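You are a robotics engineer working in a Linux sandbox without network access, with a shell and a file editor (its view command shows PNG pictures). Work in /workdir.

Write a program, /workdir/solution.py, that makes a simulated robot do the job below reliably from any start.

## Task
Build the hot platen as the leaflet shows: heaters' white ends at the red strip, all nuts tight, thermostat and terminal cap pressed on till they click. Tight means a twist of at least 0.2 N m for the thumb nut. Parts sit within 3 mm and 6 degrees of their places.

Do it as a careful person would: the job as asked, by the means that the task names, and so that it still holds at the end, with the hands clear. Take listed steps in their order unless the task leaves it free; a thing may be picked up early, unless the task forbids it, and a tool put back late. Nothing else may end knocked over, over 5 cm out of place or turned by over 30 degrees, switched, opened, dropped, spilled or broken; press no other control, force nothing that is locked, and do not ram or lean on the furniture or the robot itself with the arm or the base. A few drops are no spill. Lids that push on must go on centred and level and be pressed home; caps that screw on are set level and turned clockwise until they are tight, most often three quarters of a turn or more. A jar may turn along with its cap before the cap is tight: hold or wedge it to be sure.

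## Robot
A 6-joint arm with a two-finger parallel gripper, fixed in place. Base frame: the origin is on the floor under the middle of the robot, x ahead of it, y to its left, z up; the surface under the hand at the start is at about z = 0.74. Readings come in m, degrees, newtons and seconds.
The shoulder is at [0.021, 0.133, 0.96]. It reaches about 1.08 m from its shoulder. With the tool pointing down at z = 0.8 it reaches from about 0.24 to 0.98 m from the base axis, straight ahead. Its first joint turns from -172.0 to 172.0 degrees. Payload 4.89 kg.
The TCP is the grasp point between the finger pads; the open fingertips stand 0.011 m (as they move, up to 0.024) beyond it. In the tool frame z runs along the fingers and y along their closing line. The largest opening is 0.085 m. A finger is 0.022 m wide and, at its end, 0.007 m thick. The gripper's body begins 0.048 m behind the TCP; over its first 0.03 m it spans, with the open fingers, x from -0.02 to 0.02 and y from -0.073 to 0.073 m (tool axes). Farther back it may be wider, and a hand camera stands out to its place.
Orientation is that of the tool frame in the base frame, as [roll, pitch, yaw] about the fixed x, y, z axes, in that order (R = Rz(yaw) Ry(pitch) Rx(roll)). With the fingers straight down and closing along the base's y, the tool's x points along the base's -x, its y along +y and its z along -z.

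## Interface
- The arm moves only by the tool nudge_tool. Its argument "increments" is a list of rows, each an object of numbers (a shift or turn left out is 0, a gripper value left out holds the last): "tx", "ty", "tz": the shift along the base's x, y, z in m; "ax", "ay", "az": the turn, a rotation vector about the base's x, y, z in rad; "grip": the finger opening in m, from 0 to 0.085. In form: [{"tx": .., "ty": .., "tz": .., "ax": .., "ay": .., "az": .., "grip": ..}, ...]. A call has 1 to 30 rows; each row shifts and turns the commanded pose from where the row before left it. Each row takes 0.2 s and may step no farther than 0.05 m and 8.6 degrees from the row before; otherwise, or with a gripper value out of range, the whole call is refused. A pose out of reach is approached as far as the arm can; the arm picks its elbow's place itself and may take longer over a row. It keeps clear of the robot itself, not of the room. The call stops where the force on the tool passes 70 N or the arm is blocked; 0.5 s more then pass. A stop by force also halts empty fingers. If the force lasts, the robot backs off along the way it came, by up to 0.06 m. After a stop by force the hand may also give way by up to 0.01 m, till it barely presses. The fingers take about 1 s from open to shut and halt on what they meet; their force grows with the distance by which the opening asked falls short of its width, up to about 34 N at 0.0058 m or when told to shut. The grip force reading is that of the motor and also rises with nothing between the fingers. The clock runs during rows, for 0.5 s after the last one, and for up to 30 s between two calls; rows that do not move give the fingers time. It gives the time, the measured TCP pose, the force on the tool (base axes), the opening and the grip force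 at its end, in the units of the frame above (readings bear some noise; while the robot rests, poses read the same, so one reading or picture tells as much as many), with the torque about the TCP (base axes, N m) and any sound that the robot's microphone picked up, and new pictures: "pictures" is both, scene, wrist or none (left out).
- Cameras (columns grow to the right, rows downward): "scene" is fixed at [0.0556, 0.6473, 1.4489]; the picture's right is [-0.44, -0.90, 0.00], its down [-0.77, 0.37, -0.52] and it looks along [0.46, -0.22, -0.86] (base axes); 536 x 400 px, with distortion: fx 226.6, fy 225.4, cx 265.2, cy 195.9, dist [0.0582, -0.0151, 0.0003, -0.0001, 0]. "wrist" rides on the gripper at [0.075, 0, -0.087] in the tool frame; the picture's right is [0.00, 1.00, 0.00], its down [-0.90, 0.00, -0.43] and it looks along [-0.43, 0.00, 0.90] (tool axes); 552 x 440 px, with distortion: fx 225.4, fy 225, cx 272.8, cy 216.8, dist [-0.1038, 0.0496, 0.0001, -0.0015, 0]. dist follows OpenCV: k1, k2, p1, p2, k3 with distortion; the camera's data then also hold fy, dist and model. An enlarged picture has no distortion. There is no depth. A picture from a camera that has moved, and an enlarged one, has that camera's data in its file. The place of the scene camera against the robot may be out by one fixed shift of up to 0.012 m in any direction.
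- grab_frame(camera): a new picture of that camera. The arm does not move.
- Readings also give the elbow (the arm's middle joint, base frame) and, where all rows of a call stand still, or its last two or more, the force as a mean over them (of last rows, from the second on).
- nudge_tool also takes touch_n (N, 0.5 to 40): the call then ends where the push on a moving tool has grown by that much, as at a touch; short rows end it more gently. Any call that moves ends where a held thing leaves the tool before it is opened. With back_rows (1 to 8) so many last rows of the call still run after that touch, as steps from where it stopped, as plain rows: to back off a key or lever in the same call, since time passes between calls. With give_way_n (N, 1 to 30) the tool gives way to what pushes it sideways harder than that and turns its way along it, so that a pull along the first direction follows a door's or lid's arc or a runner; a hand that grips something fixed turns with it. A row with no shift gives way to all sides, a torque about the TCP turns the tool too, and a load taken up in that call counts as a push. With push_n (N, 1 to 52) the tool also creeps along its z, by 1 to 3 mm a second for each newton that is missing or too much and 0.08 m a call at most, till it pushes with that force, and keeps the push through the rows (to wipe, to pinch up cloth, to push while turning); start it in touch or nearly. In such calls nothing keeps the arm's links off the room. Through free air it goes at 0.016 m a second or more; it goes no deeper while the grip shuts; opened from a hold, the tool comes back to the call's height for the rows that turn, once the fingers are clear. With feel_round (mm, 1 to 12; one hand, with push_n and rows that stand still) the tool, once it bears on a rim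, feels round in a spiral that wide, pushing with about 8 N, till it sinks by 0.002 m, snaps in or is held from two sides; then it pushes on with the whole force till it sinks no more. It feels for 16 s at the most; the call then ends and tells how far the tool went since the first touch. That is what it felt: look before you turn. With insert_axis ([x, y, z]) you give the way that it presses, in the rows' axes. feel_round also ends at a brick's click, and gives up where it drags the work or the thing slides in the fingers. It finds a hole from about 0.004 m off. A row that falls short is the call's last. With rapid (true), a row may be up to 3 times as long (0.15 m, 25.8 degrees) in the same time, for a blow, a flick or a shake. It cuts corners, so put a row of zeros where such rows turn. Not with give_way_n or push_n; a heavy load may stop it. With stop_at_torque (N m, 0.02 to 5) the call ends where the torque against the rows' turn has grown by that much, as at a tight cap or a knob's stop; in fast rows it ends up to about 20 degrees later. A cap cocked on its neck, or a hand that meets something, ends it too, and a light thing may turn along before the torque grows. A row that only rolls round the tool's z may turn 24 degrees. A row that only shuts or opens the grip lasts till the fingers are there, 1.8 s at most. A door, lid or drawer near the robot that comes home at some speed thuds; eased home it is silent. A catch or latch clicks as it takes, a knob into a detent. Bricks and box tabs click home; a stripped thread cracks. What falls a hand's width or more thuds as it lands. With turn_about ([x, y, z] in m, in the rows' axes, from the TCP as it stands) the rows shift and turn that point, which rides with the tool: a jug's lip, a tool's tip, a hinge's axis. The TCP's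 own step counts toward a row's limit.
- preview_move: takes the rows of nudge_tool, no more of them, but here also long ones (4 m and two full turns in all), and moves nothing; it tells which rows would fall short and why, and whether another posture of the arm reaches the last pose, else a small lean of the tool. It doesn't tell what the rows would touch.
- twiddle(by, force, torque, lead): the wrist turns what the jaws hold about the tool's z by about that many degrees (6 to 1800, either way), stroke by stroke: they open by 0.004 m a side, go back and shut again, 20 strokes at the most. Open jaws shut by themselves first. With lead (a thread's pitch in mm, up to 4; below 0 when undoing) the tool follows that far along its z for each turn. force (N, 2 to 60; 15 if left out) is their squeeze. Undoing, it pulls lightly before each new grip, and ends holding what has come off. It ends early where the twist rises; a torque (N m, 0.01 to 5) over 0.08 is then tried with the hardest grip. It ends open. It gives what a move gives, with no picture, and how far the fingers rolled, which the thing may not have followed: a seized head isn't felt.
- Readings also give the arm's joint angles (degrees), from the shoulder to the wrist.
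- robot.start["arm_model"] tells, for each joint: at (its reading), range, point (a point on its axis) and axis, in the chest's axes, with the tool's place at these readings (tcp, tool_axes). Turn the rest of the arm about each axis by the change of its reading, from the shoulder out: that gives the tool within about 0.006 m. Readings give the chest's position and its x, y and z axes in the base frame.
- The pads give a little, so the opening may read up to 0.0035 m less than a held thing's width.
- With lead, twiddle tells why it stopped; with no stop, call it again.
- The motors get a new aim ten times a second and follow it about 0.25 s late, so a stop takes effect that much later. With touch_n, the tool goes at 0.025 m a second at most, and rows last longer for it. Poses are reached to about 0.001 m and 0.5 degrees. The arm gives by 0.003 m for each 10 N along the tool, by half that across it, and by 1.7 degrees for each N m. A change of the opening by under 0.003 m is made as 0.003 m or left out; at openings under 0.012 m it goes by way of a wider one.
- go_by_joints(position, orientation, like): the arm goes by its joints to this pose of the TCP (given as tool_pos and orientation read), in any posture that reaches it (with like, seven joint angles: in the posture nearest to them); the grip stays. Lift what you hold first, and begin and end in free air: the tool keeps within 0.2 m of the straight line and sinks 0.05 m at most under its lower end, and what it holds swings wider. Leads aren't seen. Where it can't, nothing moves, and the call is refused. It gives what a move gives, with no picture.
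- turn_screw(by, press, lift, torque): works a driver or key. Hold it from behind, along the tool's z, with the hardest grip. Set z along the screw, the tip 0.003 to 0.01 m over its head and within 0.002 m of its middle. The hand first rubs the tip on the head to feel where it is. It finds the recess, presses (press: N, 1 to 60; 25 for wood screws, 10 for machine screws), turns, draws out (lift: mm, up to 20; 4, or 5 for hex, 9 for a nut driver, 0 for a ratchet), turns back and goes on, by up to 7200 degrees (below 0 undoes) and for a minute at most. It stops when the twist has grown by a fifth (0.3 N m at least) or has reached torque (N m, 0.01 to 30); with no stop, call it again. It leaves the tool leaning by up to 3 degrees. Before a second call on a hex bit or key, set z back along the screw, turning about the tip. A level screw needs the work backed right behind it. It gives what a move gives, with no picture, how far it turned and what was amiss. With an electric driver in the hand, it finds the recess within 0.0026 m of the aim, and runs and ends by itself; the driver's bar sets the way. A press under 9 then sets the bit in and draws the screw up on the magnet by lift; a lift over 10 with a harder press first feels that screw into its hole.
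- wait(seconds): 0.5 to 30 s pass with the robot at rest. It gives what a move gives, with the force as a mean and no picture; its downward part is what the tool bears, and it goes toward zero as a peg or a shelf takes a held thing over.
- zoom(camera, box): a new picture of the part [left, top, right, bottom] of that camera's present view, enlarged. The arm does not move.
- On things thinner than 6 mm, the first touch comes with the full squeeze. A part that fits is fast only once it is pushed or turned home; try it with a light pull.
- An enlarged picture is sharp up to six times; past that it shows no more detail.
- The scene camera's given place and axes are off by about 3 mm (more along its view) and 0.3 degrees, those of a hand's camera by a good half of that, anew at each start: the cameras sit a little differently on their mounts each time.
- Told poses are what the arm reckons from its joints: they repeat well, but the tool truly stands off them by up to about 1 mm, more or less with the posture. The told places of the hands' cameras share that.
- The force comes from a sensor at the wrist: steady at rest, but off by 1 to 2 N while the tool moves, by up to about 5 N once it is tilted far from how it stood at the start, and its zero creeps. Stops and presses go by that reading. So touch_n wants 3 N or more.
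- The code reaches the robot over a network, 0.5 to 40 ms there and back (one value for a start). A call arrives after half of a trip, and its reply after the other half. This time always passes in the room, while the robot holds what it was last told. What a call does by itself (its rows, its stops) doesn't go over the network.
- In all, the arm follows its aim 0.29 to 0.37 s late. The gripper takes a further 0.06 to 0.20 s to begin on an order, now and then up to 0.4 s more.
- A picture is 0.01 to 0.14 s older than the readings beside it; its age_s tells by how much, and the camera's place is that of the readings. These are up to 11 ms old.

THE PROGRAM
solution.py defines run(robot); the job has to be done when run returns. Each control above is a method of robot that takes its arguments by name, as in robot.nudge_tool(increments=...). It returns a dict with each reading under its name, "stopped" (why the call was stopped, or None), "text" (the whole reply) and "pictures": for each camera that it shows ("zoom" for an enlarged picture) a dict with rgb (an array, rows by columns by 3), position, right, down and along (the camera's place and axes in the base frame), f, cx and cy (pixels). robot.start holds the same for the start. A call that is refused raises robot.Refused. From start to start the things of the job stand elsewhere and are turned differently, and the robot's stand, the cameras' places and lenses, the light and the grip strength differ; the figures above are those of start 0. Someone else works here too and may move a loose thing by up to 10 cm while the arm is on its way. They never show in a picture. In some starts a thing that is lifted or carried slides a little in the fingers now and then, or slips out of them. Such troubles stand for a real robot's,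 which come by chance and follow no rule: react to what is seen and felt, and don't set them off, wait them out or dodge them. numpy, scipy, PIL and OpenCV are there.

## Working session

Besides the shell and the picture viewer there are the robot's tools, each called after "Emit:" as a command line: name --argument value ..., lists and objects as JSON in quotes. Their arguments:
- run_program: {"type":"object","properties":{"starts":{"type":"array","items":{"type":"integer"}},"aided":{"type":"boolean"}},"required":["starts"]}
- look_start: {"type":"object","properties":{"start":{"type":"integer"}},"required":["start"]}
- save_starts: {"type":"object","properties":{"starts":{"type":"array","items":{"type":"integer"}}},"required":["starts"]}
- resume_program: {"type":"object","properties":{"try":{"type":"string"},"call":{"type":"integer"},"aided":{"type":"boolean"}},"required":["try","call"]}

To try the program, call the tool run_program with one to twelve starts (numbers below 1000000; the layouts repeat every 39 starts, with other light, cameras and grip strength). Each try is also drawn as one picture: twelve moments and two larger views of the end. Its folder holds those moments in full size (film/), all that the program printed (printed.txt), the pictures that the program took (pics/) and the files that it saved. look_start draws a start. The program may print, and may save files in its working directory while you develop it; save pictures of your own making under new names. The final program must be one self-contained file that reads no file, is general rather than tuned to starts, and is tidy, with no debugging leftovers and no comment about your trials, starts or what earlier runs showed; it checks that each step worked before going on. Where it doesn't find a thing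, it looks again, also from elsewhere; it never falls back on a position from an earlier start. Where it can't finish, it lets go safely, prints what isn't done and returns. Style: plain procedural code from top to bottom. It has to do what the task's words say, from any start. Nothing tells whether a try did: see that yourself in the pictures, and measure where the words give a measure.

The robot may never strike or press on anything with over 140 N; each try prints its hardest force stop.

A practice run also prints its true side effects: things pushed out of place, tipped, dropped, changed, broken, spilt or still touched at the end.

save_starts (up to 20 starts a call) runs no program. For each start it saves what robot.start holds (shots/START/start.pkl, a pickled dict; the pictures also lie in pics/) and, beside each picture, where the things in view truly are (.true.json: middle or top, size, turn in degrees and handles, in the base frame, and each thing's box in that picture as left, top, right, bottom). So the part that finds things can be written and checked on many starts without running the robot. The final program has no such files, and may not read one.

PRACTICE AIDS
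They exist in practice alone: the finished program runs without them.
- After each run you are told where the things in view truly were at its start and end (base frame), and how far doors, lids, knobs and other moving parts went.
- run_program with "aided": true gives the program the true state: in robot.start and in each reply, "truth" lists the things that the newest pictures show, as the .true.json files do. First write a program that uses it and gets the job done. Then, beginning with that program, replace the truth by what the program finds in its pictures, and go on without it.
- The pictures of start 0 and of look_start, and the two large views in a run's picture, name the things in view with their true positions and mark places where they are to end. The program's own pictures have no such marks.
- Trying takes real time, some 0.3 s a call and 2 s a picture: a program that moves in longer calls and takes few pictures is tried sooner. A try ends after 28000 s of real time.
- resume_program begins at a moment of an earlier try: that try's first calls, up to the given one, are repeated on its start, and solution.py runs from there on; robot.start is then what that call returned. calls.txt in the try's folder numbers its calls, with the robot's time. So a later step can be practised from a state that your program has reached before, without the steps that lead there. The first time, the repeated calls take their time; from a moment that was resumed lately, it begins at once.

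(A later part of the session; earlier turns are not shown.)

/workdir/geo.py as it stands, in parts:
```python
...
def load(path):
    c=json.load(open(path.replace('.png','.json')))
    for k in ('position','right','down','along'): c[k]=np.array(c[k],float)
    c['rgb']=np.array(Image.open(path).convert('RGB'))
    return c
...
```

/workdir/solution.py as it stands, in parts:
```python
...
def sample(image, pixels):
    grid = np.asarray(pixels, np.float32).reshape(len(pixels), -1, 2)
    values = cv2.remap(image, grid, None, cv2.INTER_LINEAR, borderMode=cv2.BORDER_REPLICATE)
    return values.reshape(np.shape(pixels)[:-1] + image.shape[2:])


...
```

```bash
cd /workdir && awk 'length>120' solution.py | wc -l; grep -n "open(\|pickle\|truth\|print(\|imwrite\|import " solution.py; python -m pyflakes solution.py 2>&1 | head; python - <<'E'
import ast,re
src=open('/workdir/solution.py').read(); t=ast.parse(src)
names=[]
for n in t.body:
    if isinstance(n,ast.FunctionDef): names.append(n.name)
    elif isinstance(n,ast.Assign):
        names+=[x.id for tg in n.targets for x in ast.walk(tg) if isinstance(x,ast.Name)]
used={}
for x in ast.walk(t):
    if isinstance(x,ast.Name) and isinstance(x.ctx,ast.Load): used[x.id]=used.get(x.id,0)+1
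print([n for n in names if n not in used], [n for n in set(names) if names.count(n)>1])
E
```

```text
0
7:from itertools import product
9:import cv2
10:import numpy as np
11:from scipy import ndimage
12:from scipy.spatial import Delaunay
13:from scipy.spatial.transform import Rotation
1829:        print(f"Can't go on: {trouble}")
1835:    print("Not done: " + ", ".join(missing) if missing else "The platen is built.")
python3.13: No module named pyflakes
['run'] []
```

```bash
cd /workdir && cp solution.py final_v9.py && md5sum solution.py && python -c "
import random
lay=random.sample(range(39),39)
n=[l+39*random.randrange(100,20000) for l in lay]
for i in range(0,39,12): print(n[i:i+12], lay[i:i+12])"
```

```text
12c762fa25dfcb08caf12af9963ad526  solution.py
[615301, 389217, 303501, 571763, 712950, 740423, 205693, 707005, 212984, 759396, 579853, 412583] [37, 36, 3, 23, 30, 8, 7, 13, 5, 27, 1, 2]
[93632, 304377, 144877, 385062, 398530, 93924, 407989, 299334, 107907, 341426, 689425, 8896] [32, 21, 31, 15, 28, 12, 10, 9, 33, 20, 22, 4]
[160592, 641166, 253145, 351248, 363740, 366171, 578147, 207067, 608672, 295092, 348755, 510690] [29, 6, 35, 14, 26, 0, 11, 16, 38, 18, 17, 24]
[411079, 643846, 722032] [19, 34, 25]
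```

Emit:
run_program --starts '[615301,389217,303501,571763,712950,740423,205693,707005,212984,759396,579853,412583]'

```text
start 615301: the program ran to its end; ended at 1655 s after 661 calls; force stops 0; side effects: none; picture: runs/072_start615301/film.png
truly, at the start (base frame, m): cartridge heater middle [0.398, 0.773, 0.758], turned -47.0 degrees; cartridge heater middle [0.327, 0.803, 0.746], turned 115.0 degrees; cartridge heater middle [0.447, 0.72, 0.758], turned -47.0 degrees; cartridge heater middle [0.472, 0.694, 0.758], turned -47.0 degrees; heat sensor middle [0.249, 0.558, 0.754], turned -125.0 degrees; copper clamp bar middle [0.332, 0.493, 0.745], turned 152.0 degrees; insulating block middle [0.181, 0.933, 0.746], turned 84.0 degrees; copper clamp bar middle [0.128, 0.691, 0.745], turned -41.0 degrees; insulating block middle [0.269, 0.858, 0.746], turned 43.0 degrees; platen cover middle [0.776, 0.406, 0.767], turned -142.0 degrees; white spacer middle [0.601, 0.238, 0.747], turned 172.0 degrees; white spacer middle [0.633, 0.341, 0.747], turned -63.0 degrees; white spacer middle [0.614, 0.596, 0.747], turned 130.0 degrees; white spacer middle [0.67, 0.629, 0.747], turned 126.0 degrees; safety thermostat middle [0.689, 0.523, 0.749], turned 121.0 degrees; terminal cap middle [0.559, 0.397, 0.749], turned -46.0 degrees
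truly, at the end (base frame, m): platen cover middle [0.494, 0.524, 0.808], turned -45.0 degrees; terminal cap middle [0.533, 0.563, 0.822], turned 0.0 degrees; thumb nut middle [0.509, 0.436, 0.815], turned 151.0 degrees; thumb nut middle [0.582, 0.51, 0.815], turned -68.0 degrees; thumb nut middle [0.407, 0.538, 0.815], turned 4.0 degrees; thumb nut middle [0.48, 0.612, 0.815], turned 27.0 degrees; heater plate middle [0.495, 0.524, 0.78], turned -45.0 degrees; sensor stand middle [0.562, 0.647, 0.75], turned -45.0 degrees; heater stand middle [0.435, 0.733, 0.749], turned -47.0 degrees; leaflet middle [0.728, 0.766, 0.873], turned -44.0 degrees
The platen is built.

start 389217: the program ran to its end; ended at 1640 s after 701 calls; force stops 0; side effects: none; picture: runs/072_start389217/film.png
truly, at the start (base frame, m): cartridge heater middle [0.287, 0.806, 0.75], turned -168.0 degrees; cartridge heater middle [0.343, 0.716, 0.758], turned -44.0 degrees; cartridge heater middle [0.369, 0.691, 0.758], turned -44.0 degrees; cartridge heater middle [0.411, 0.608, 0.746], turned -45.0 degrees; heat sensor middle [0.258, 0.491, 0.754], turned -12.0 degrees; copper clamp bar middle [0.337, 0.386, 0.745], turned -66.0 degrees; insulating block middle [0.144, 0.715, 0.746], turned 42.0 degrees; copper clamp bar middle [0.255, 0.571, 0.745], turned 145.0 degrees; insulating block middle [0.203, 0.952, 0.746], turned -168.0 degrees; platen cover middle [0.841, 0.328, 0.767], turned 11.0 degrees; white spacer middle [0.522, 0.223, 0.747], turned 39.0 degrees; white spacer middle [0.522, 0.671, 0.747], turned -145.0 degrees; white spacer middle [0.62, 0.391, 0.747], turned 73.0 degrees; white spacer middle [0.577, 0.649, 0.747], turned -95.0 degrees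; safety thermostat middle [0.551, 0.55, 0.749], turned 112.0 degrees; terminal cap middle [0.522, 0.335, 0.749], turned -54.0 degrees
truly, at the end (base frame, m): platen cover middle [0.46, 0.487, 0.808], turned -45.0 degrees; terminal cap middle [0.499, 0.526, 0.822], turned -38.0 degrees; thumb nut middle [0.474, 0.4, 0.816], turned -164.0 degrees; thumb nut middle [0.445, 0.575, 0.815], turned 27.0 degrees; thumb nut middle [0.547, 0.473, 0.815], turned -12.0 degrees; thumb nut middle [0.372, 0.501, 0.816], turned 172.0 degrees; heater plate middle [0.459, 0.487, 0.78], turned -45.0 degrees; sensor stand middle [0.527, 0.612, 0.75], turned -45.0 degrees; heater stand middle [0.356, 0.703, 0.749], turned -44.0 degrees; leaflet middle [0.719, 0.719, 0.873], turned -40.0 degrees
The platen is built.

start 303501: the program ran to its end; ended at 1826 s after 728 calls; force stops 0; side effects: none; picture: runs/072_start303501/film.png
truly, at the start (base frame, m): cartridge heater middle [0.52, 0.799, 0.746], turned -158.0 degrees; cartridge heater middle [0.472, 0.648, 0.758], turned -43.0 degrees; cartridge heater middle [0.498, 0.624, 0.758], turned -43.0 degrees; cartridge heater middle [0.524, 0.599, 0.758], turned -43.0 degrees; copper clamp bar middle [0.278, 0.557, 0.745], turned 40.0 degrees; insulating block middle [0.332, 0.421, 0.746], turned 129.0 degrees; copper clamp bar middle [0.303, 0.707, 0.745], turned -134.0 degrees; insulating block middle [0.222, 0.806, 0.746], turned -159.0 degrees; platen cover middle [0.875, 0.241, 0.767], turned 37.0 degrees; white spacer middle [0.506, 0.318, 0.747], turned 86.0 degrees; white spacer middle [0.613, 0.315, 0.747], turned 172.0 degrees; white spacer middle [0.422, 0.422, 0.747], turned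 -100.0 degrees; white spacer middle [0.608, 0.265, 0.747], turned 98.0 degrees; safety thermostat middle [0.711, 0.502, 0.749], turned 86.0 degrees; terminal cap middle [0.701, 0.224, 0.749], turned -60.0 degrees; thumb nut middle [0.565, 0.304, 0.747], turned -147.0 degrees
truly, at the end (base frame, m): platen cover middle [0.569, 0.454, 0.808], turned -45.0 degrees; terminal cap middle [0.608, 0.493, 0.822], turned -30.0 degrees; thumb nut middle [0.583, 0.366, 0.815], turned 101.0 degrees; thumb nut middle [0.481, 0.468, 0.815], turned -6.0 degrees; thumb nut middle [0.656, 0.439, 0.815], turned -48.0 degrees; thumb nut middle [0.555, 0.541, 0.815], turned 133.0 degrees; heater plate middle [0.569, 0.453, 0.78], turned -45.0 degrees; sensor stand middle [0.633, 0.576, 0.75], turned -45.0 degrees; heater stand middle [0.485, 0.636, 0.749], turned -43.0 degrees; leaflet middle [0.872, 0.631, 0.873], turned -51.0 degrees
The platen is built.

start 571763: the program ran to its end; ended at 1752 s after 695 calls; force stops 0; side effects: none; picture: runs/072_start571763/film.png
truly, at the start (base frame, m): cartridge heater middle [0.476, 0.784, 0.746], turned 127.0 degrees; cartridge heater middle [0.573, 0.763, 0.758], turned -53.0 degrees; cartridge heater middle [0.594, 0.735, 0.758], turned -53.0 degrees; cartridge heater middle [0.615, 0.706, 0.758], turned -53.0 degrees; heat sensor middle [0.508, 0.572, 0.754], turned -122.0 degrees; copper clamp bar middle [0.4, 0.645, 0.745], turned -51.0 degrees; insulating block middle [0.427, 0.803, 0.746], turned 45.0 degrees; copper clamp bar middle [0.575, 0.368, 0.745], turned -29.0 degrees; insulating block middle [0.421, 0.922, 0.746], turned 39.0 degrees; platen cover middle [0.991, 0.391, 0.767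], turned 76.0 degrees; white spacer middle [0.455, 0.495, 0.747], turned -90.0 degrees; white spacer middle [0.697, 0.256, 0.747], turned -86.0 degrees; white spacer middle [0.761, 0.545, 0.747], turned 129.0 degrees; white spacer middle [0.775, 0.584, 0.747], turned 129.0 degrees; safety thermostat middle [0.727, 0.689, 0.749], turned 63.0 degrees; terminal cap middle [0.785, 0.296, 0.749], turned 13.0 degrees
truly, at the end (base frame, m): platen cover middle [0.636, 0.525, 0.808], turned -45.0 degrees; terminal cap middle [0.675, 0.563, 0.822], turned 27.0 degrees; thumb nut middle [0.622, 0.611, 0.815], turned -61.0 degrees; thumb nut middle [0.65, 0.436, 0.815], turned -121.0 degrees; thumb nut middle [0.548, 0.538, 0.815], turned -8.0 degrees; thumb nut middle [0.724, 0.51, 0.815], turned -100.0 degrees; heater plate middle [0.636, 0.524, 0.78], turned -45.0 degrees; sensor stand middle [0.703, 0.647, 0.75], turned -45.0 degrees; leaflet middle [0.831, 0.758, 0.873], turned -45.0 degrees; heater stand middle [0.583, 0.749, 0.749], turned -53.0 degrees
The platen is built.

start 712950: the program ran to its end; ended at 1684 s after 683 calls; force stops 0; side effects: none; picture: runs/072_start712950/film.png
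truly, at the start (base frame, m): cartridge heater middle [0.427, 0.726, 0.758], turned -51.0 degrees; cartridge heater middle [0.45, 0.698, 0.758], turned -51.0 degrees; cartridge heater middle [0.473, 0.671, 0.758], turned -51.0 degrees; cartridge heater middle [0.496, 0.643, 0.758], turned -51.0 degrees; heat sensor middle [0.585, 0.679, 0.754], turned -33.0 degrees; copper clamp bar middle [0.373, 0.589, 0.745], turned 142.0 degrees; insulating block middle [0.364, 0.794, 0.746], turned 36.0 degrees; copper clamp bar middle [0.322, 0.494, 0.745], turned -27.0 degrees; insulating block middle [0.245, 0.643, 0.746], turned 50.0 degrees; platen cover middle [0.84, 0.243, 0.767], turned 47.0 degrees; white spacer middle [0.818, 0.41, 0.747], turned -150.0 degrees; white spacer middle [0.398, 0.401, 0.747], turned -12.0 degrees; white spacer middle [0.656, 0.305, 0.747], turned 36.0 degrees; white spacer middle [0.663, 0.613, 0.747], turned 68.0 degrees; safety thermostat middle [0.724, 0.446, 0.749], turned 101.0 degrees; terminal cap middle [0.663, 0.13, 0.749], turned -102.0 degrees
truly, at the end (base frame, m): platen cover middle [0.53, 0.487, 0.808], turned -45.0 degrees; terminal cap middle [0.569, 0.526, 0.822], turned -76.0 degrees; thumb nut middle [0.442, 0.502, 0.815], turned 149.0 degrees; thumb nut middle [0.515, 0.576, 0.815], turned 21.0 degrees; thumb nut middle [0.617, 0.473, 0.815], turned -153.0 degrees; thumb nut middle [0.543, 0.4, 0.815], turned -4.0 degrees; heater plate middle [0.529, 0.488, 0.78], turned -45.0 degrees; sensor stand middle [0.598, 0.612, 0.75], turned -45.0 degrees; heater stand middle [0.462, 0.685, 0.749], turned -51.0 degrees; leaflet middle [0.772, 0.719, 0.873], turned -43.0 degrees
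The platen is built.

start 740423: the program ran to its end; ended at 1672 s after 695 calls; force stops 0; side effects: none; picture: runs/072_start740423/film.png
truly, at the start (base frame, m): cartridge heater middle [0.419, 0.809, 0.746], turned -49.0 degrees; cartridge heater middle [0.435, 0.707, 0.758], turned -63.0 degrees; cartridge heater middle [0.452, 0.675, 0.758], turned -63.0 degrees; cartridge heater middle [0.468, 0.643, 0.758], turned -63.0 degrees; heat sensor middle [0.712, 0.492, 0.754], turned -167.0 degrees; copper clamp bar middle [0.381, 0.429, 0.745], turned 123.0 degrees; insulating block middle [0.271, 0.918, 0.746], turned 53.0 degrees; copper clamp bar middle [0.296, 0.588, 0.745], turned -165.0 degrees; insulating block middle [0.305, 0.796, 0.746], turned -100.0 degrees; platen cover middle [0.884, 0.331, 0.767], turned -180.0 degrees; white spacer middle [0.556, 0.281, 0.747], turned -30.0 degrees; white spacer middle [0.573, 0.206, 0.747], turned -172.0 degrees; white spacer middle [0.396, 0.575, 0.747], turned -24.0 degrees; white spacer middle [0.596, 0.378, 0.747], turned -86.0 degrees; safety thermostat middle [0.676, 0.553, 0.749], turned -53.0 degrees; terminal cap middle [0.76, 0.166, 0.749], turned 52.0 degrees
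truly, at the end (base frame, m): platen cover middle [0.53, 0.485, 0.808], turned -45.0 degrees; terminal cap middle [0.569, 0.524, 0.822], turned 87.0 degrees; thumb nut middle [0.443, 0.5, 0.815], turned -107.0 degrees; thumb nut middle [0.618, 0.472, 0.816], turned -117.0 degrees; thumb nut middle [0.517, 0.574, 0.815], turned 33.0 degrees; thumb nut middle [0.545, 0.398, 0.816], turned -73.0 degrees; heater plate middle [0.531, 0.486, 0.78], turned -45.0 degrees; sensor stand middle [0.597, 0.612, 0.75], turned -45.0 degrees; leaflet middle [0.743, 0.717, 0.873], turned -51.0 degrees; heater stand middle [0.444, 0.691, 0.749], turned -63.0 degrees
The platen is built.

start 205693: the program ran to its end; ended at 1658 s after 711 calls; force stops 0; side effects: none; picture: runs/072_start205693/film.png
truly, at the start (base frame, m): cartridge heater middle [0.283, 0.771, 0.746], turned -54.0 degrees; cartridge heater middle [0.396, 0.728, 0.758], turned -47.0 degrees; cartridge heater middle [0.42, 0.702, 0.758], turned -47.0 degrees; cartridge heater middle [0.486, 0.712, 0.757], turned -49.0 degrees; heat sensor middle [0.664, 0.496, 0.754], turned 61.0 degrees; copper clamp bar middle [0.307, 0.542, 0.745], turned -48.0 degrees; insulating block middle [0.145, 0.742, 0.746], turned -166.0 degrees; copper clamp bar middle [0.276, 0.652, 0.745], turned -45.0 degrees; insulating block middle [0.414, 0.9, 0.746], turned 96.0 degrees; platen cover middle [0.776, 0.275, 0.767], turned 59.0 degrees; white spacer middle [0.551, 0.405, 0.747], turned 37.0 degrees; white spacer middle [0.513, 0.667, 0.747], turned -15.0 degrees; white spacer middle [0.453, 0.414, 0.747], turned -19.0 degrees; white spacer middle [0.632, 0.536, 0.747], turned 62.0 degrees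; safety thermostat middle [0.611, 0.611, 0.749], turned -71.0 degrees; terminal cap middle [0.544, 0.218, 0.749], turned -69.0 degrees
truly, at the end (base frame, m): platen cover middle [0.496, 0.522, 0.809], turned -45.0 degrees; terminal cap middle [0.535, 0.561, 0.822], turned -39.0 degrees; thumb nut middle [0.482, 0.611, 0.816], turned -64.0 degrees; thumb nut middle [0.583, 0.508, 0.816], turned 134.0 degrees; thumb nut middle [0.408, 0.537, 0.816], turned 129.0 degrees; thumb nut middle [0.509, 0.435, 0.816], turned -156.0 degrees; heater plate middle [0.495, 0.523, 0.78], turned -45.0 degrees; sensor stand middle [0.562, 0.647, 0.75], turned -45.0 degrees; heater stand middle [0.408, 0.715, 0.749], turned -48.0 degrees; leaflet middle [0.807, 0.674, 0.873], turned -45.0 degrees
The platen is built.

start 707005: the program ran to its end; ended at 1715 s after 685 calls; force stops 0; side effects: none; picture: runs/072_start707005/film.png
truly, at the start (base frame, m): cartridge heater middle [0.401, 0.835, 0.746], turned -50.0 degrees; cartridge heater middle [0.398, 0.734, 0.758], turned -65.0 degrees; cartridge heater middle [0.413, 0.701, 0.758], turned -65.0 degrees; cartridge heater middle [0.428, 0.669, 0.758], turned -65.0 degrees; heat sensor middle [0.766, 0.48, 0.754], turned 15.0 degrees; copper clamp bar middle [0.181, 0.705, 0.745], turned -117.0 degrees; insulating block middle [0.311, 0.533, 0.746], turned -53.0 degrees; copper clamp bar middle [0.355, 0.849, 0.745], turned 41.0 degrees; insulating block middle [0.208, 0.924, 0.746], turned -77.0 degrees; platen cover middle [0.836, 0.36, 0.767], turned -117.0 degrees; white spacer middle [0.684, 0.419, 0.747], turned -153.0 degrees; white spacer middle [0.708, 0.486, 0.747], turned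 -10.0 degrees; white spacer middle [0.592, 0.596, 0.747], turned -142.0 degrees; white spacer middle [0.669, 0.191, 0.747], turned -1.0 degrees; safety thermostat middle [0.648, 0.628, 0.749], turned 161.0 degrees; terminal cap middle [0.596, 0.325, 0.749], turned 15.0 degrees
truly, at the end (base frame, m): platen cover middle [0.495, 0.524, 0.808], turned -45.0 degrees; terminal cap middle [0.534, 0.563, 0.822], turned 44.0 degrees; thumb nut middle [0.481, 0.611, 0.815], turned -105.0 degrees; thumb nut middle [0.407, 0.538, 0.815], turned -144.0 degrees; thumb nut middle [0.509, 0.436, 0.815], turned -115.0 degrees; thumb nut middle [0.583, 0.509, 0.815], turned -53.0 degrees; heater plate middle [0.495, 0.523, 0.78], turned -45.0 degrees; sensor stand middle [0.562, 0.647, 0.75], turned -45.0 degrees; heater stand middle [0.405, 0.718, 0.749], turned -65.0 degrees; leaflet middle [0.704, 0.801, 0.873], turned -42.0 degrees
The platen is built.

start 212984: the program ran to its end; ended at 1677 s after 697 calls; force stops 0; side effects: none; picture: runs/072_start212984/film.png
truly, at the start (base frame, m): cartridge heater middle [0.365, 0.889, 0.758], turned 174.0 degrees; cartridge heater middle [0.449, 0.78, 0.758], turned -43.0 degrees; cartridge heater middle [0.475, 0.755, 0.758], turned -43.0 degrees; cartridge heater middle [0.502, 0.731, 0.758], turned -43.0 degrees; heat sensor middle [0.78, 0.488, 0.754], turned -64.0 degrees; copper clamp bar middle [0.209, 0.736, 0.745], turned -78.0 degrees; insulating block middle [0.332, 0.858, 0.746], turned 31.0 degrees; copper clamp bar middle [0.377, 0.661, 0.745], turned -74.0 degrees; insulating block middle [0.296, 0.918, 0.746], turned 31.0 degrees; platen cover middle [0.852, 0.384,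 0.767], turned -38.0 degrees; white spacer middle [0.346, 0.478, 0.747], turned -21.0 degrees; white spacer middle [0.485, 0.359, 0.747], turned -82.0 degrees; white spacer middle [0.644, 0.334, 0.747], turned 56.0 degrees; white spacer middle [0.604, 0.764, 0.747], turned -18.0 degrees; safety thermostat middle [0.695, 0.528, 0.749], turned -32.0 degrees; terminal cap middle [0.679, 0.397, 0.749], turned -36.0 degrees
truly, at the end (base frame, m): platen cover middle [0.531, 0.558, 0.808], turned -46.0 degrees; terminal cap middle [0.57, 0.597, 0.822], turned -22.0 degrees; thumb nut middle [0.443, 0.573, 0.815], turned 26.0 degrees; thumb nut middle [0.618, 0.544, 0.815], turned 128.0 degrees; thumb nut middle [0.544, 0.471, 0.815], turned -118.0 degrees; thumb nut middle [0.517, 0.646, 0.815], turned 116.0 degrees; heater plate middle [0.531, 0.559, 0.78], turned -45.0 degrees; sensor stand middle [0.597, 0.683, 0.75], turned -45.0 degrees; heater stand middle [0.462, 0.767, 0.749], turned -43.0 degrees; leaflet middle [0.709, 0.86, 0.873], turned -48.0 degrees
The platen is built.

start 759396: the program ran to its end; ended at 1695 s after 679 calls; force stops 0; side effects: none; picture: runs/072_start759396/film.png
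truly, at the start (base frame, m): cartridge heater middle [0.401, 0.779, 0.758], turned -41.0 degrees; cartridge heater middle [0.346, 0.843, 0.746], turned 133.0 degrees; cartridge heater middle [0.456, 0.732, 0.758], turned -41.0 degrees; cartridge heater middle [0.483, 0.709, 0.758], turned -41.0 degrees; heat sensor middle [0.639, 0.608, 0.754], turned 10.0 degrees; copper clamp bar middle [0.279, 0.649, 0.745], turned 167.0 degrees; insulating block middle [0.465, 0.875, 0.746], turned -47.0 degrees; copper clamp bar middle [0.352, 0.695, 0.745], turned -47.0 degrees; insulating block middle [0.244, 0.943, 0.746], turned -53.0 degrees; platen cover middle [0.825, 0.351, 0.767], turned -48.0 degrees; white spacer middle [0.59, 0.271, 0.747], turned -98.0 degrees; white spacer middle [0.714, 0.462, 0.747], turned 144.0 degrees; white spacer middle [0.435, 0.411, 0.747], turned 130.0 degrees; white spacer middle [0.696, 0.671, 0.747], turned -111.0 degrees; safety thermostat middle [0.71, 0.586, 0.749], turned -21.0 degrees; terminal cap middle [0.663, 0.334, 0.749], turned -130.0 degrees
truly, at the end (base frame, m): platen cover middle [0.53, 0.56, 0.808], turned -45.0 degrees; terminal cap middle [0.569, 0.599, 0.822], turned -107.0 degrees; thumb nut middle [0.516, 0.647, 0.815], turned 102.0 degrees; thumb nut middle [0.545, 0.472, 0.815], turned -79.0 degrees; thumb nut middle [0.443, 0.573, 0.815], turned -46.0 degrees; thumb nut middle [0.618, 0.545, 0.815], turned -43.0 degrees; heater plate middle [0.53, 0.559, 0.78], turned -45.0 degrees; sensor stand middle [0.598, 0.682, 0.75], turned -45.0 degrees; heater stand middle [0.442, 0.744, 0.749], turned -41.0 degrees; leaflet middle [0.846, 0.729, 0.873], turned -39.0 degrees
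The platen is built.

start 579853: the program ran to its end; ended at 1647 s after 705 calls; force stops 0; side effects: none; picture: runs/072_start579853/film.png
truly, at the start (base frame, m): cartridge heater middle [0.463, 0.704, 0.75], turned -179.0 degrees; cartridge heater middle [0.483, 0.615, 0.758], turned -53.0 degrees; cartridge heater middle [0.505, 0.587, 0.758], turned -53.0 degrees; cartridge heater middle [0.526, 0.558, 0.758], turned -53.0 degrees; heat sensor middle [0.457, 0.433, 0.754], turned 39.0 degrees; copper clamp bar middle [0.387, 0.52, 0.745], turned -39.0 degrees; insulating block middle [0.387, 0.683, 0.746], turned 41.0 degrees; copper clamp bar middle [0.391, 0.388, 0.745], turned 119.0 degrees; insulating block middle [0.378, 0.872, 0.746], turned 175.0 degrees; platen cover middle [0.918, 0.155, 0.767], turned 75.0 degrees; white spacer middle [0.781, 0.286, 0.747], turned 84.0 degrees; white spacer middle [0.769, 0.441, 0.747], turned -165.0 degrees; white spacer middle [0.626, 0.646, 0.747], turned -113.0 degrees; white spacer middle [0.726, 0.277, 0.747], turned 42.0 degrees; safety thermostat middle [0.767, 0.507, 0.749], turned -173.0 degrees; terminal cap middle [0.641, 0.125, 0.749], turned 9.0 degrees
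truly, at the end (base frame, m): platen cover middle [0.602, 0.418, 0.809], turned -45.0 degrees; terminal cap middle [0.641, 0.456, 0.822], turned 40.0 degrees; thumb nut middle [0.688, 0.403, 0.816], turned 95.0 degrees; thumb nut middle [0.614, 0.33, 0.816], turned 141.0 degrees; thumb nut middle [0.587, 0.505, 0.816], turned -171.0 degrees; thumb nut middle [0.513, 0.432, 0.816], turned 16.0 degrees; heater plate middle [0.6, 0.417, 0.78], turned -45.0 degrees; sensor stand middle [0.668, 0.541, 0.75], turned -45.0 degrees; heater stand middle [0.494, 0.601, 0.749], turned -53.0 degrees; leaflet middle [0.842, 0.675, 0.873], turned -47.0 degrees
The platen is built.

start 412583: the program ran to its end; ended at 1796 s after 760 calls; force stops 0; side effects: none; picture: runs/072_start412583/film.png
truly, at the start (base frame, m): cartridge heater middle [0.345, 0.748, 0.757], turned -71.0 degrees; cartridge heater middle [0.414, 0.683, 0.758], turned -47.0 degrees; cartridge heater middle [0.439, 0.657, 0.758], turned -47.0 degrees; cartridge heater middle [0.478, 0.565, 0.746], turned 135.0 degrees; heat sensor middle [0.801, 0.473, 0.754], turned 162.0 degrees; copper clamp bar middle [0.334, 0.505, 0.745], turned 149.0 degrees; insulating block middle [0.315, 0.758, 0.746], turned 43.0 degrees; copper clamp bar middle [0.33, 0.604, 0.745], turned -52.0 degrees; insulating block middle [0.163, 0.805, 0.746], turned -162.0 degrees; platen cover middle [0.819, 0.236, 0.767], turned -41.0 degrees; white spacer middle [0.556, 0.723, 0.747], turned -8.0 degrees; white spacer middle [0.418, 0.397, 0.747], turned -76.0 degrees; white spacer middle [0.618, 0.253, 0.747], turned -97.0 degrees; white spacer middle [0.642, 0.388, 0.747], turned 47.0 degrees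; safety thermostat middle [0.72, 0.486, 0.749], turned 69.0 degrees; terminal cap middle [0.676, 0.189, 0.749], turned -50.0 degrees
truly, at the end (base frame, m): platen cover middle [0.532, 0.487, 0.808], turned -46.0 degrees; terminal cap middle [0.572, 0.525, 0.822], turned -24.0 degrees; thumb nut middle [0.619, 0.471, 0.815], turned -2.0 degrees; thumb nut middle [0.545, 0.399, 0.815], turned 102.0 degrees; thumb nut middle [0.444, 0.502, 0.816], turned -66.0 degrees; thumb nut middle [0.518, 0.574, 0.816], turned 162.0 degrees; heater plate middle [0.531, 0.486, 0.78], turned -46.0 degrees; sensor stand middle [0.598, 0.612, 0.75], turned -45.0 degrees; heater stand middle [0.426, 0.67, 0.749], turned -47.0 degrees; leaflet middle [0.82, 0.683, 0.873], turned -46.0 degrees
The platen is built.
```

```bash
cd /workdir && python inside.py 072 615301:0.495,0.524 389217:0.459,0.487 303501:0.569,0.453 571763:0.636,0.524 712950:0.529,0.488 740423:0.531,0.486 205693:0.495,0.523 707005:0.495,0.523 212984:0.531,0.559 759396:0.53,0.559 579853:0.6,0.417 412583:0.531,0.486; for d in runs/072_*; do echo $d $(ls $d/pics/*zoom*.png | wc -l) $(grep -c twiddle $d/calls.txt); done; head -5 runs/072_start615301/calls.txt
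```

```text
runs/072_start205693 216 11
runs/072_start212984 200 12
runs/072_start303501 213 12
runs/072_start389217 213 12
runs/072_start412583 233 11
runs/072_start571763 206 12
runs/072_start579853 216 11
runs/072_start615301 199 12
runs/072_start707005 201 12
runs/072_start712950 201 12
runs/072_start740423 204 12
runs/072_start759396 208 12
1 1.9 s nudge_tool
2 5.4 s nudge_tool
3 5.4 s zoom
4 7.6 s nudge_tool
5 7.6 s zoom
```

View /workdir/pics/m1.png

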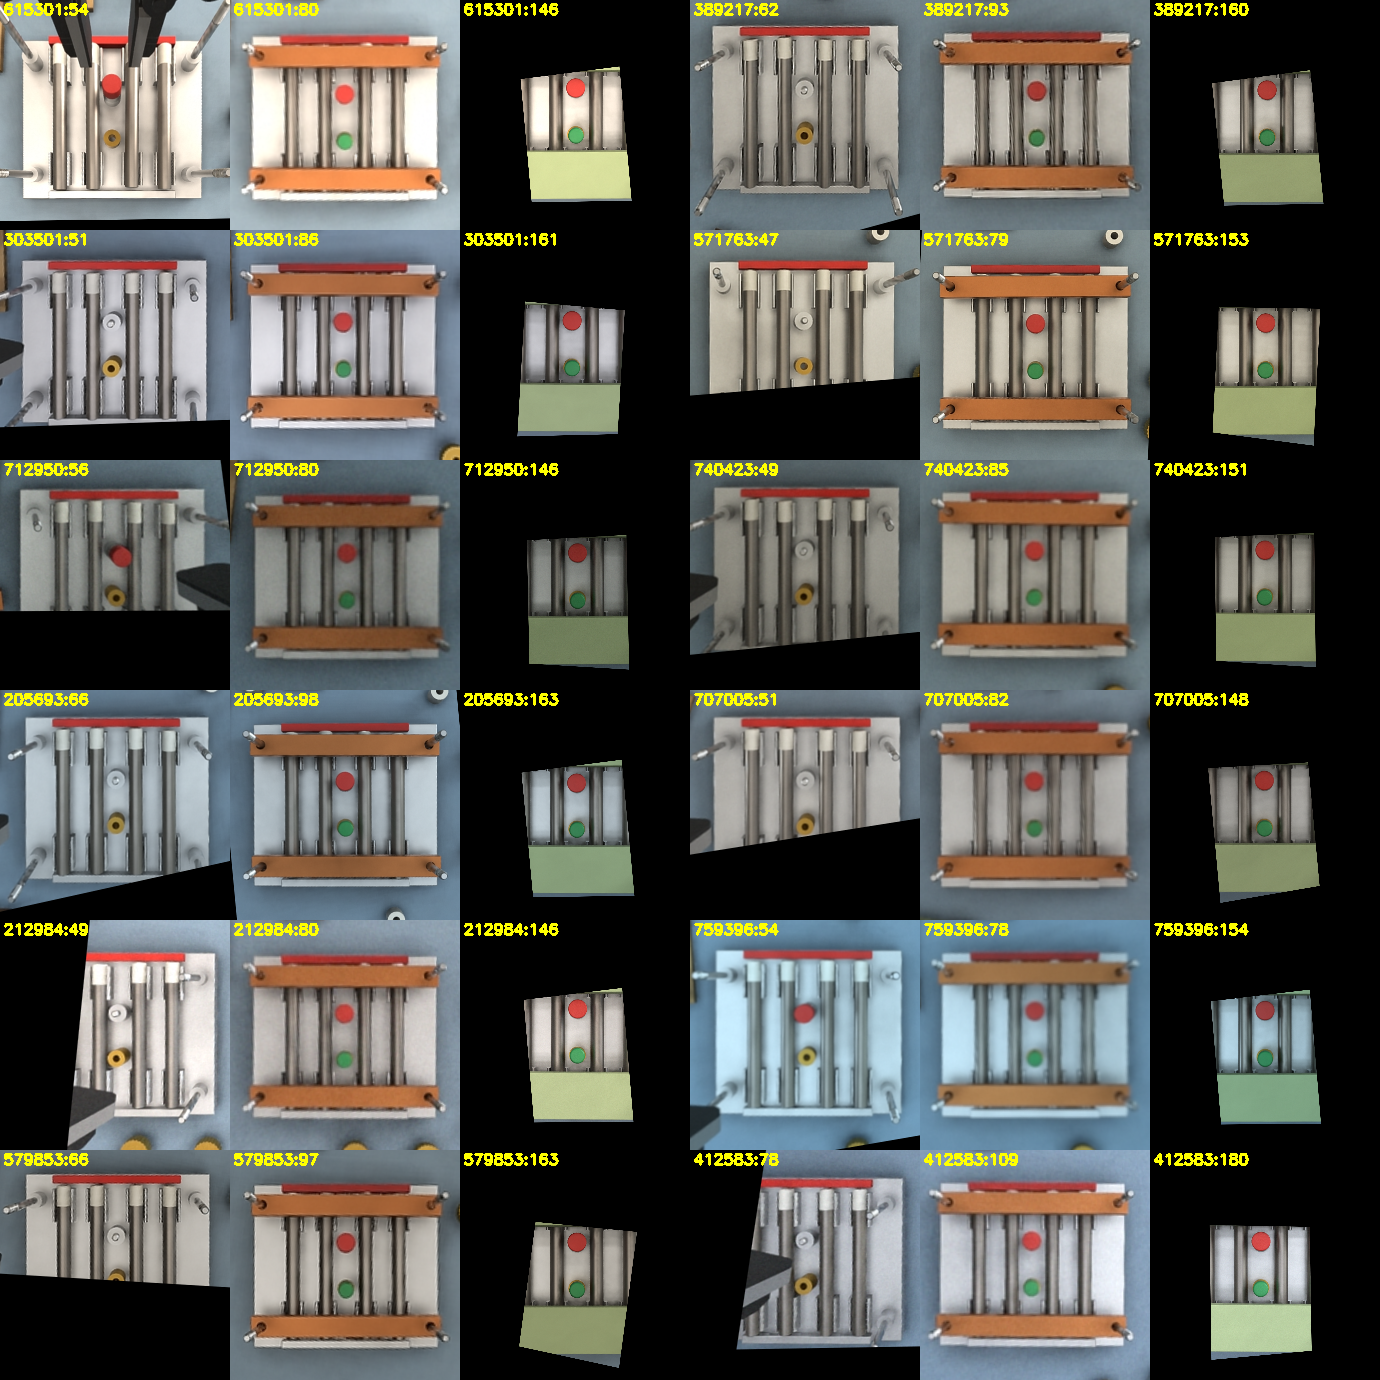

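```bash
cd /workdir && cat > seq.py <<'E'
"""seq.py PREFIX start:x,y ... : letter per picture, to find the retries of a run without logs"""
import sys,glob,json,re,numpy as np
for a in sys.argv[2:]:
    s,xy=a.split(':'); b=np.array([*map(float,xy.split(','))][:2]); d='/workdir/runs/%s_start%s/'%(sys.argv[1],s)
    fs=sorted(glob.glob(d+'pics/*zoom*.json'),key=lambda f:int(f.split('/')[-1].split('_')[0]))
    calls=[l.split() for l in open(d+'calls.txt') if l[0].isdigit()]
    z=[i for i,c in enumerate(calls) if c[3]=='zoom']; word=''
    for n,f in enumerate(fs):
        j=json.load(open(f)); p=np.array(j['position']); R=np.array([j['right'],j['down'],j['along']]).T
        ray=R@[(276-j['cx'])/j['f'],(220-j['cy'])/j['f'],1]; h=p[2]-.74
        hit=p+ray*(.77-p[2])/ray[2]; on=np.linalg.norm(hit[:2]-b)<.125
        gap=z[n]-z[n-1]-1 if n else 1
        if gap==0: c='.'
        elif abs(h-.31)<.008: c='B' if np.linalg.norm(p[:2]-b)<.015 else 'O'
        elif abs(h-.225)<.004 and word[-1:] in 'OBc': c='c'
        elif word[-1:] in 'cOB': c='r'
        else: c='P' if on else 'h'
        word+=c
    out=[]
    for m in re.finditer(r'r[^OB]*',word[15:]):
        t=m.group(); n=m.start()+16
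        if not re.fullmatch(r'r[Ph]\.{0,2}[Ph]\.?([Ph]\.)?',t):
            e=m.end()+15
            out.append('%s@p%d(%s calls)'%(t,n,z[e]-z[e-1]-1 if e<len(z) else '-'))
    print(s,len(fs),len(re.findall('r',word[15:])),' '.join(out))
E
A="615301:0.495,0.524 389217:0.459,0.487 303501:0.569,0.453 571763:0.636,0.524 712950:0.529,0.488 740423:0.531,0.486 205693:0.495,0.523 707005:0.495,0.523 212984:0.531,0.559 759396:0.53,0.559 579853:0.6,0.417 412583:0.531,0.486"
python seq.py 071 1113:0.636,0.523 150:0.671,-0.23; python seq.py 072 $A; cat pq.py
python pq.py 072 5 0.5 615301:144 389217:158 303501:159 571763:151 712950:144 740423:149 205693:161 707005:146 212984:144 759396:152 579853:161 412583:178 212984:47,54,55
```

```text
1113 243 25 rPPP@p17(1 calls) r@p23(1 calls) rh@p46(7 calls) r@p65(7 calls) r@p193(7 calls)
150 223 23 rPPP@p19(1 calls) r@p46(7 calls) r@p77(1 calls) r@p201(7 calls)
615301 199 21 rPPP@p17(1 calls)
389217 213 22 rPPP@p17(1 calls) rh@p38(7 calls)
303501 213 22 rPPP@p19(1 calls) r@p77(7 calls) r@p155(7 calls)
571763 206 21 r@p147(12 calls)
712950 201 21 rPPP@p17(1 calls)
740423 204 22 rPPP@p17(1 calls) r@p75(1 calls)
205693 216 22 rPPP@p17(1 calls) r@p23(6 calls) rP.@p44(12 calls)
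707005 201 21 rPPP@p19(1 calls)
212984 200 21 rPPP@p17(1 calls)
759396 208 20 r@p147(1 calls)
579853 216 22 rPPP@p19(1 calls) rh@p40(7 calls)
412583 233 24 rPPP@p17(1 calls) r@p50(5 calls) rP@p59(7 calls) r@p124(1 calls)
"""pq.py RUNPREFIX cols scale start:pic,pic start:pic ... -> pics/m1.png"""
import sys,glob,cv2,numpy as np
cols=int(sys.argv[2]); k=float(sys.argv[3]); ims=[]
for a in sys.argv[4:]:
    s,ps=a.split(':'); run='/workdir/runs/%s_start%s'%(sys.argv[1],s)
    fs=sorted(glob.glob(run+'/pics/*zoom*.png'),key=lambda f:int(f.split('/')[-1].split('_')[0]))
    for n in ps.split(','):
        im=cv2.resize(cv2.imread(fs[int(n)-1]),(int(552*k),int(443*k)),interpolation=cv2.INTER_AREA); cv2.putText(im,s+':'+n,(4,18),0,.6,(0,255,255),2); ims.append(im)
while len(ims)%cols: ims.append(ims[0]*0)
cv2.imwrite('/workdir/pics/m1.png',np.vstack([np.hstack(ims[i:i+cols]) for i in range(0,len(ims),cols)]))
```

View /workdir/pics/m1.png

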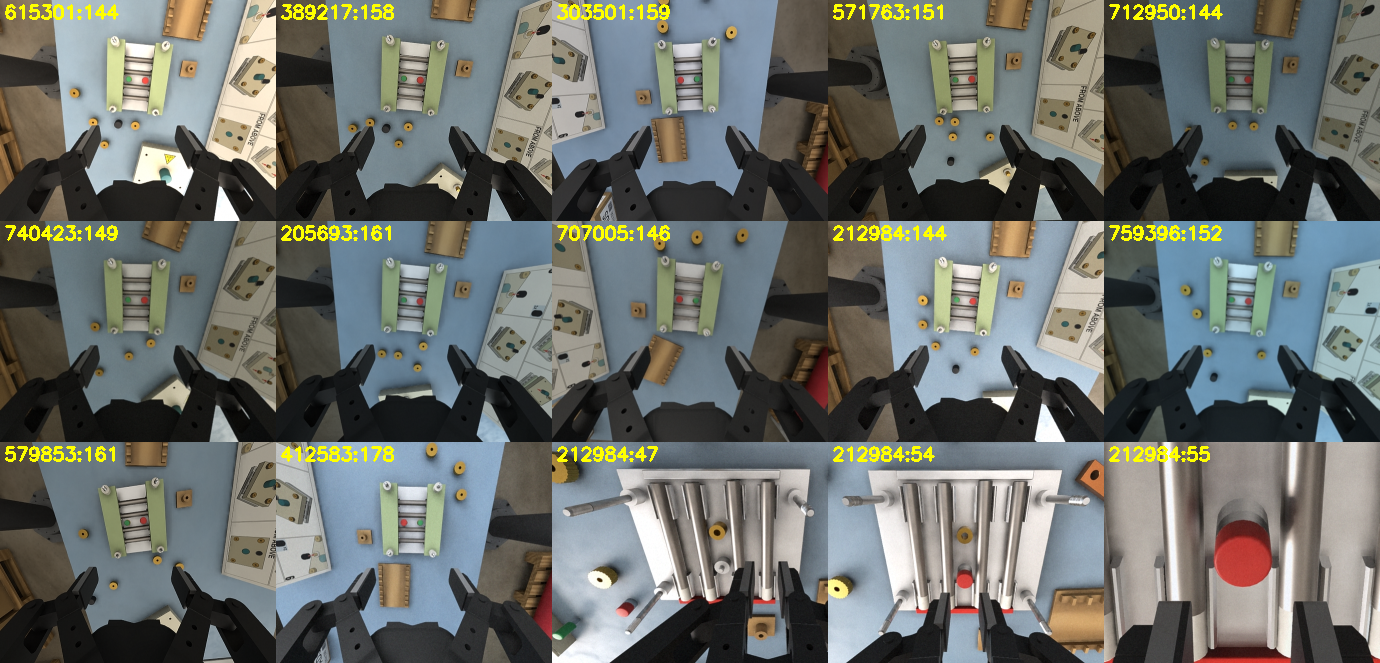

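```bash
cd /workdir && python pq.py 072 6 0.42 303501:76,77,78,79,80,81 303501:154,155,156,157,158,159 571763:146,147,148,149,150,151 205693:22,23,24,25,26,27 205693:44,45,46,47,48,49 412583:49,50,51,52,53,54; for x in 303501:77 303501:155 571763:147 205693:23 205693:46 412583:50; do s=${x%:*}; p=${x#*:}; echo "== $x: $(awk -v p=$p '$4=="zoom"{n++} n==p{printf "%s@%s ", $1,$2}' runs/072_start$s/calls.txt)"; done
```

```text
== 303501:77: 255@433.9 256@436.2 257@437.7 258@439.4 259@440.6 260@442.1 261@443.8 262@447.7 
== 303501:155: 495@829.5 496@831.9 497@833.2 498@834.9 499@836.2 500@837.8 501@839.5 502@844.0 
== 571763:147: 459@734.6 460@736.9 461@738.3 462@740.0 463@745.9 464@746.9 465@752.2 466@756.5 467@757.8 468@760.2 469@762.0 470@763.8 471@767.3 
== 205693:23: 49@82.6 50@85.9 51@88.3 52@89.5 53@90.8 54@92.5 55@95.9 
== 205693:46: 131@218.9 132@220.6 133@221.8 134@223.3 135@225.2 136@226.9 137@227.8 138@229.9 139@232.3 140@233.6 141@234.9 142@236.6 143@240.4 
== 412583:50: 140@237.6 141@240.2 142@241.7 143@243.3 144@245.0 145@249.1 
```

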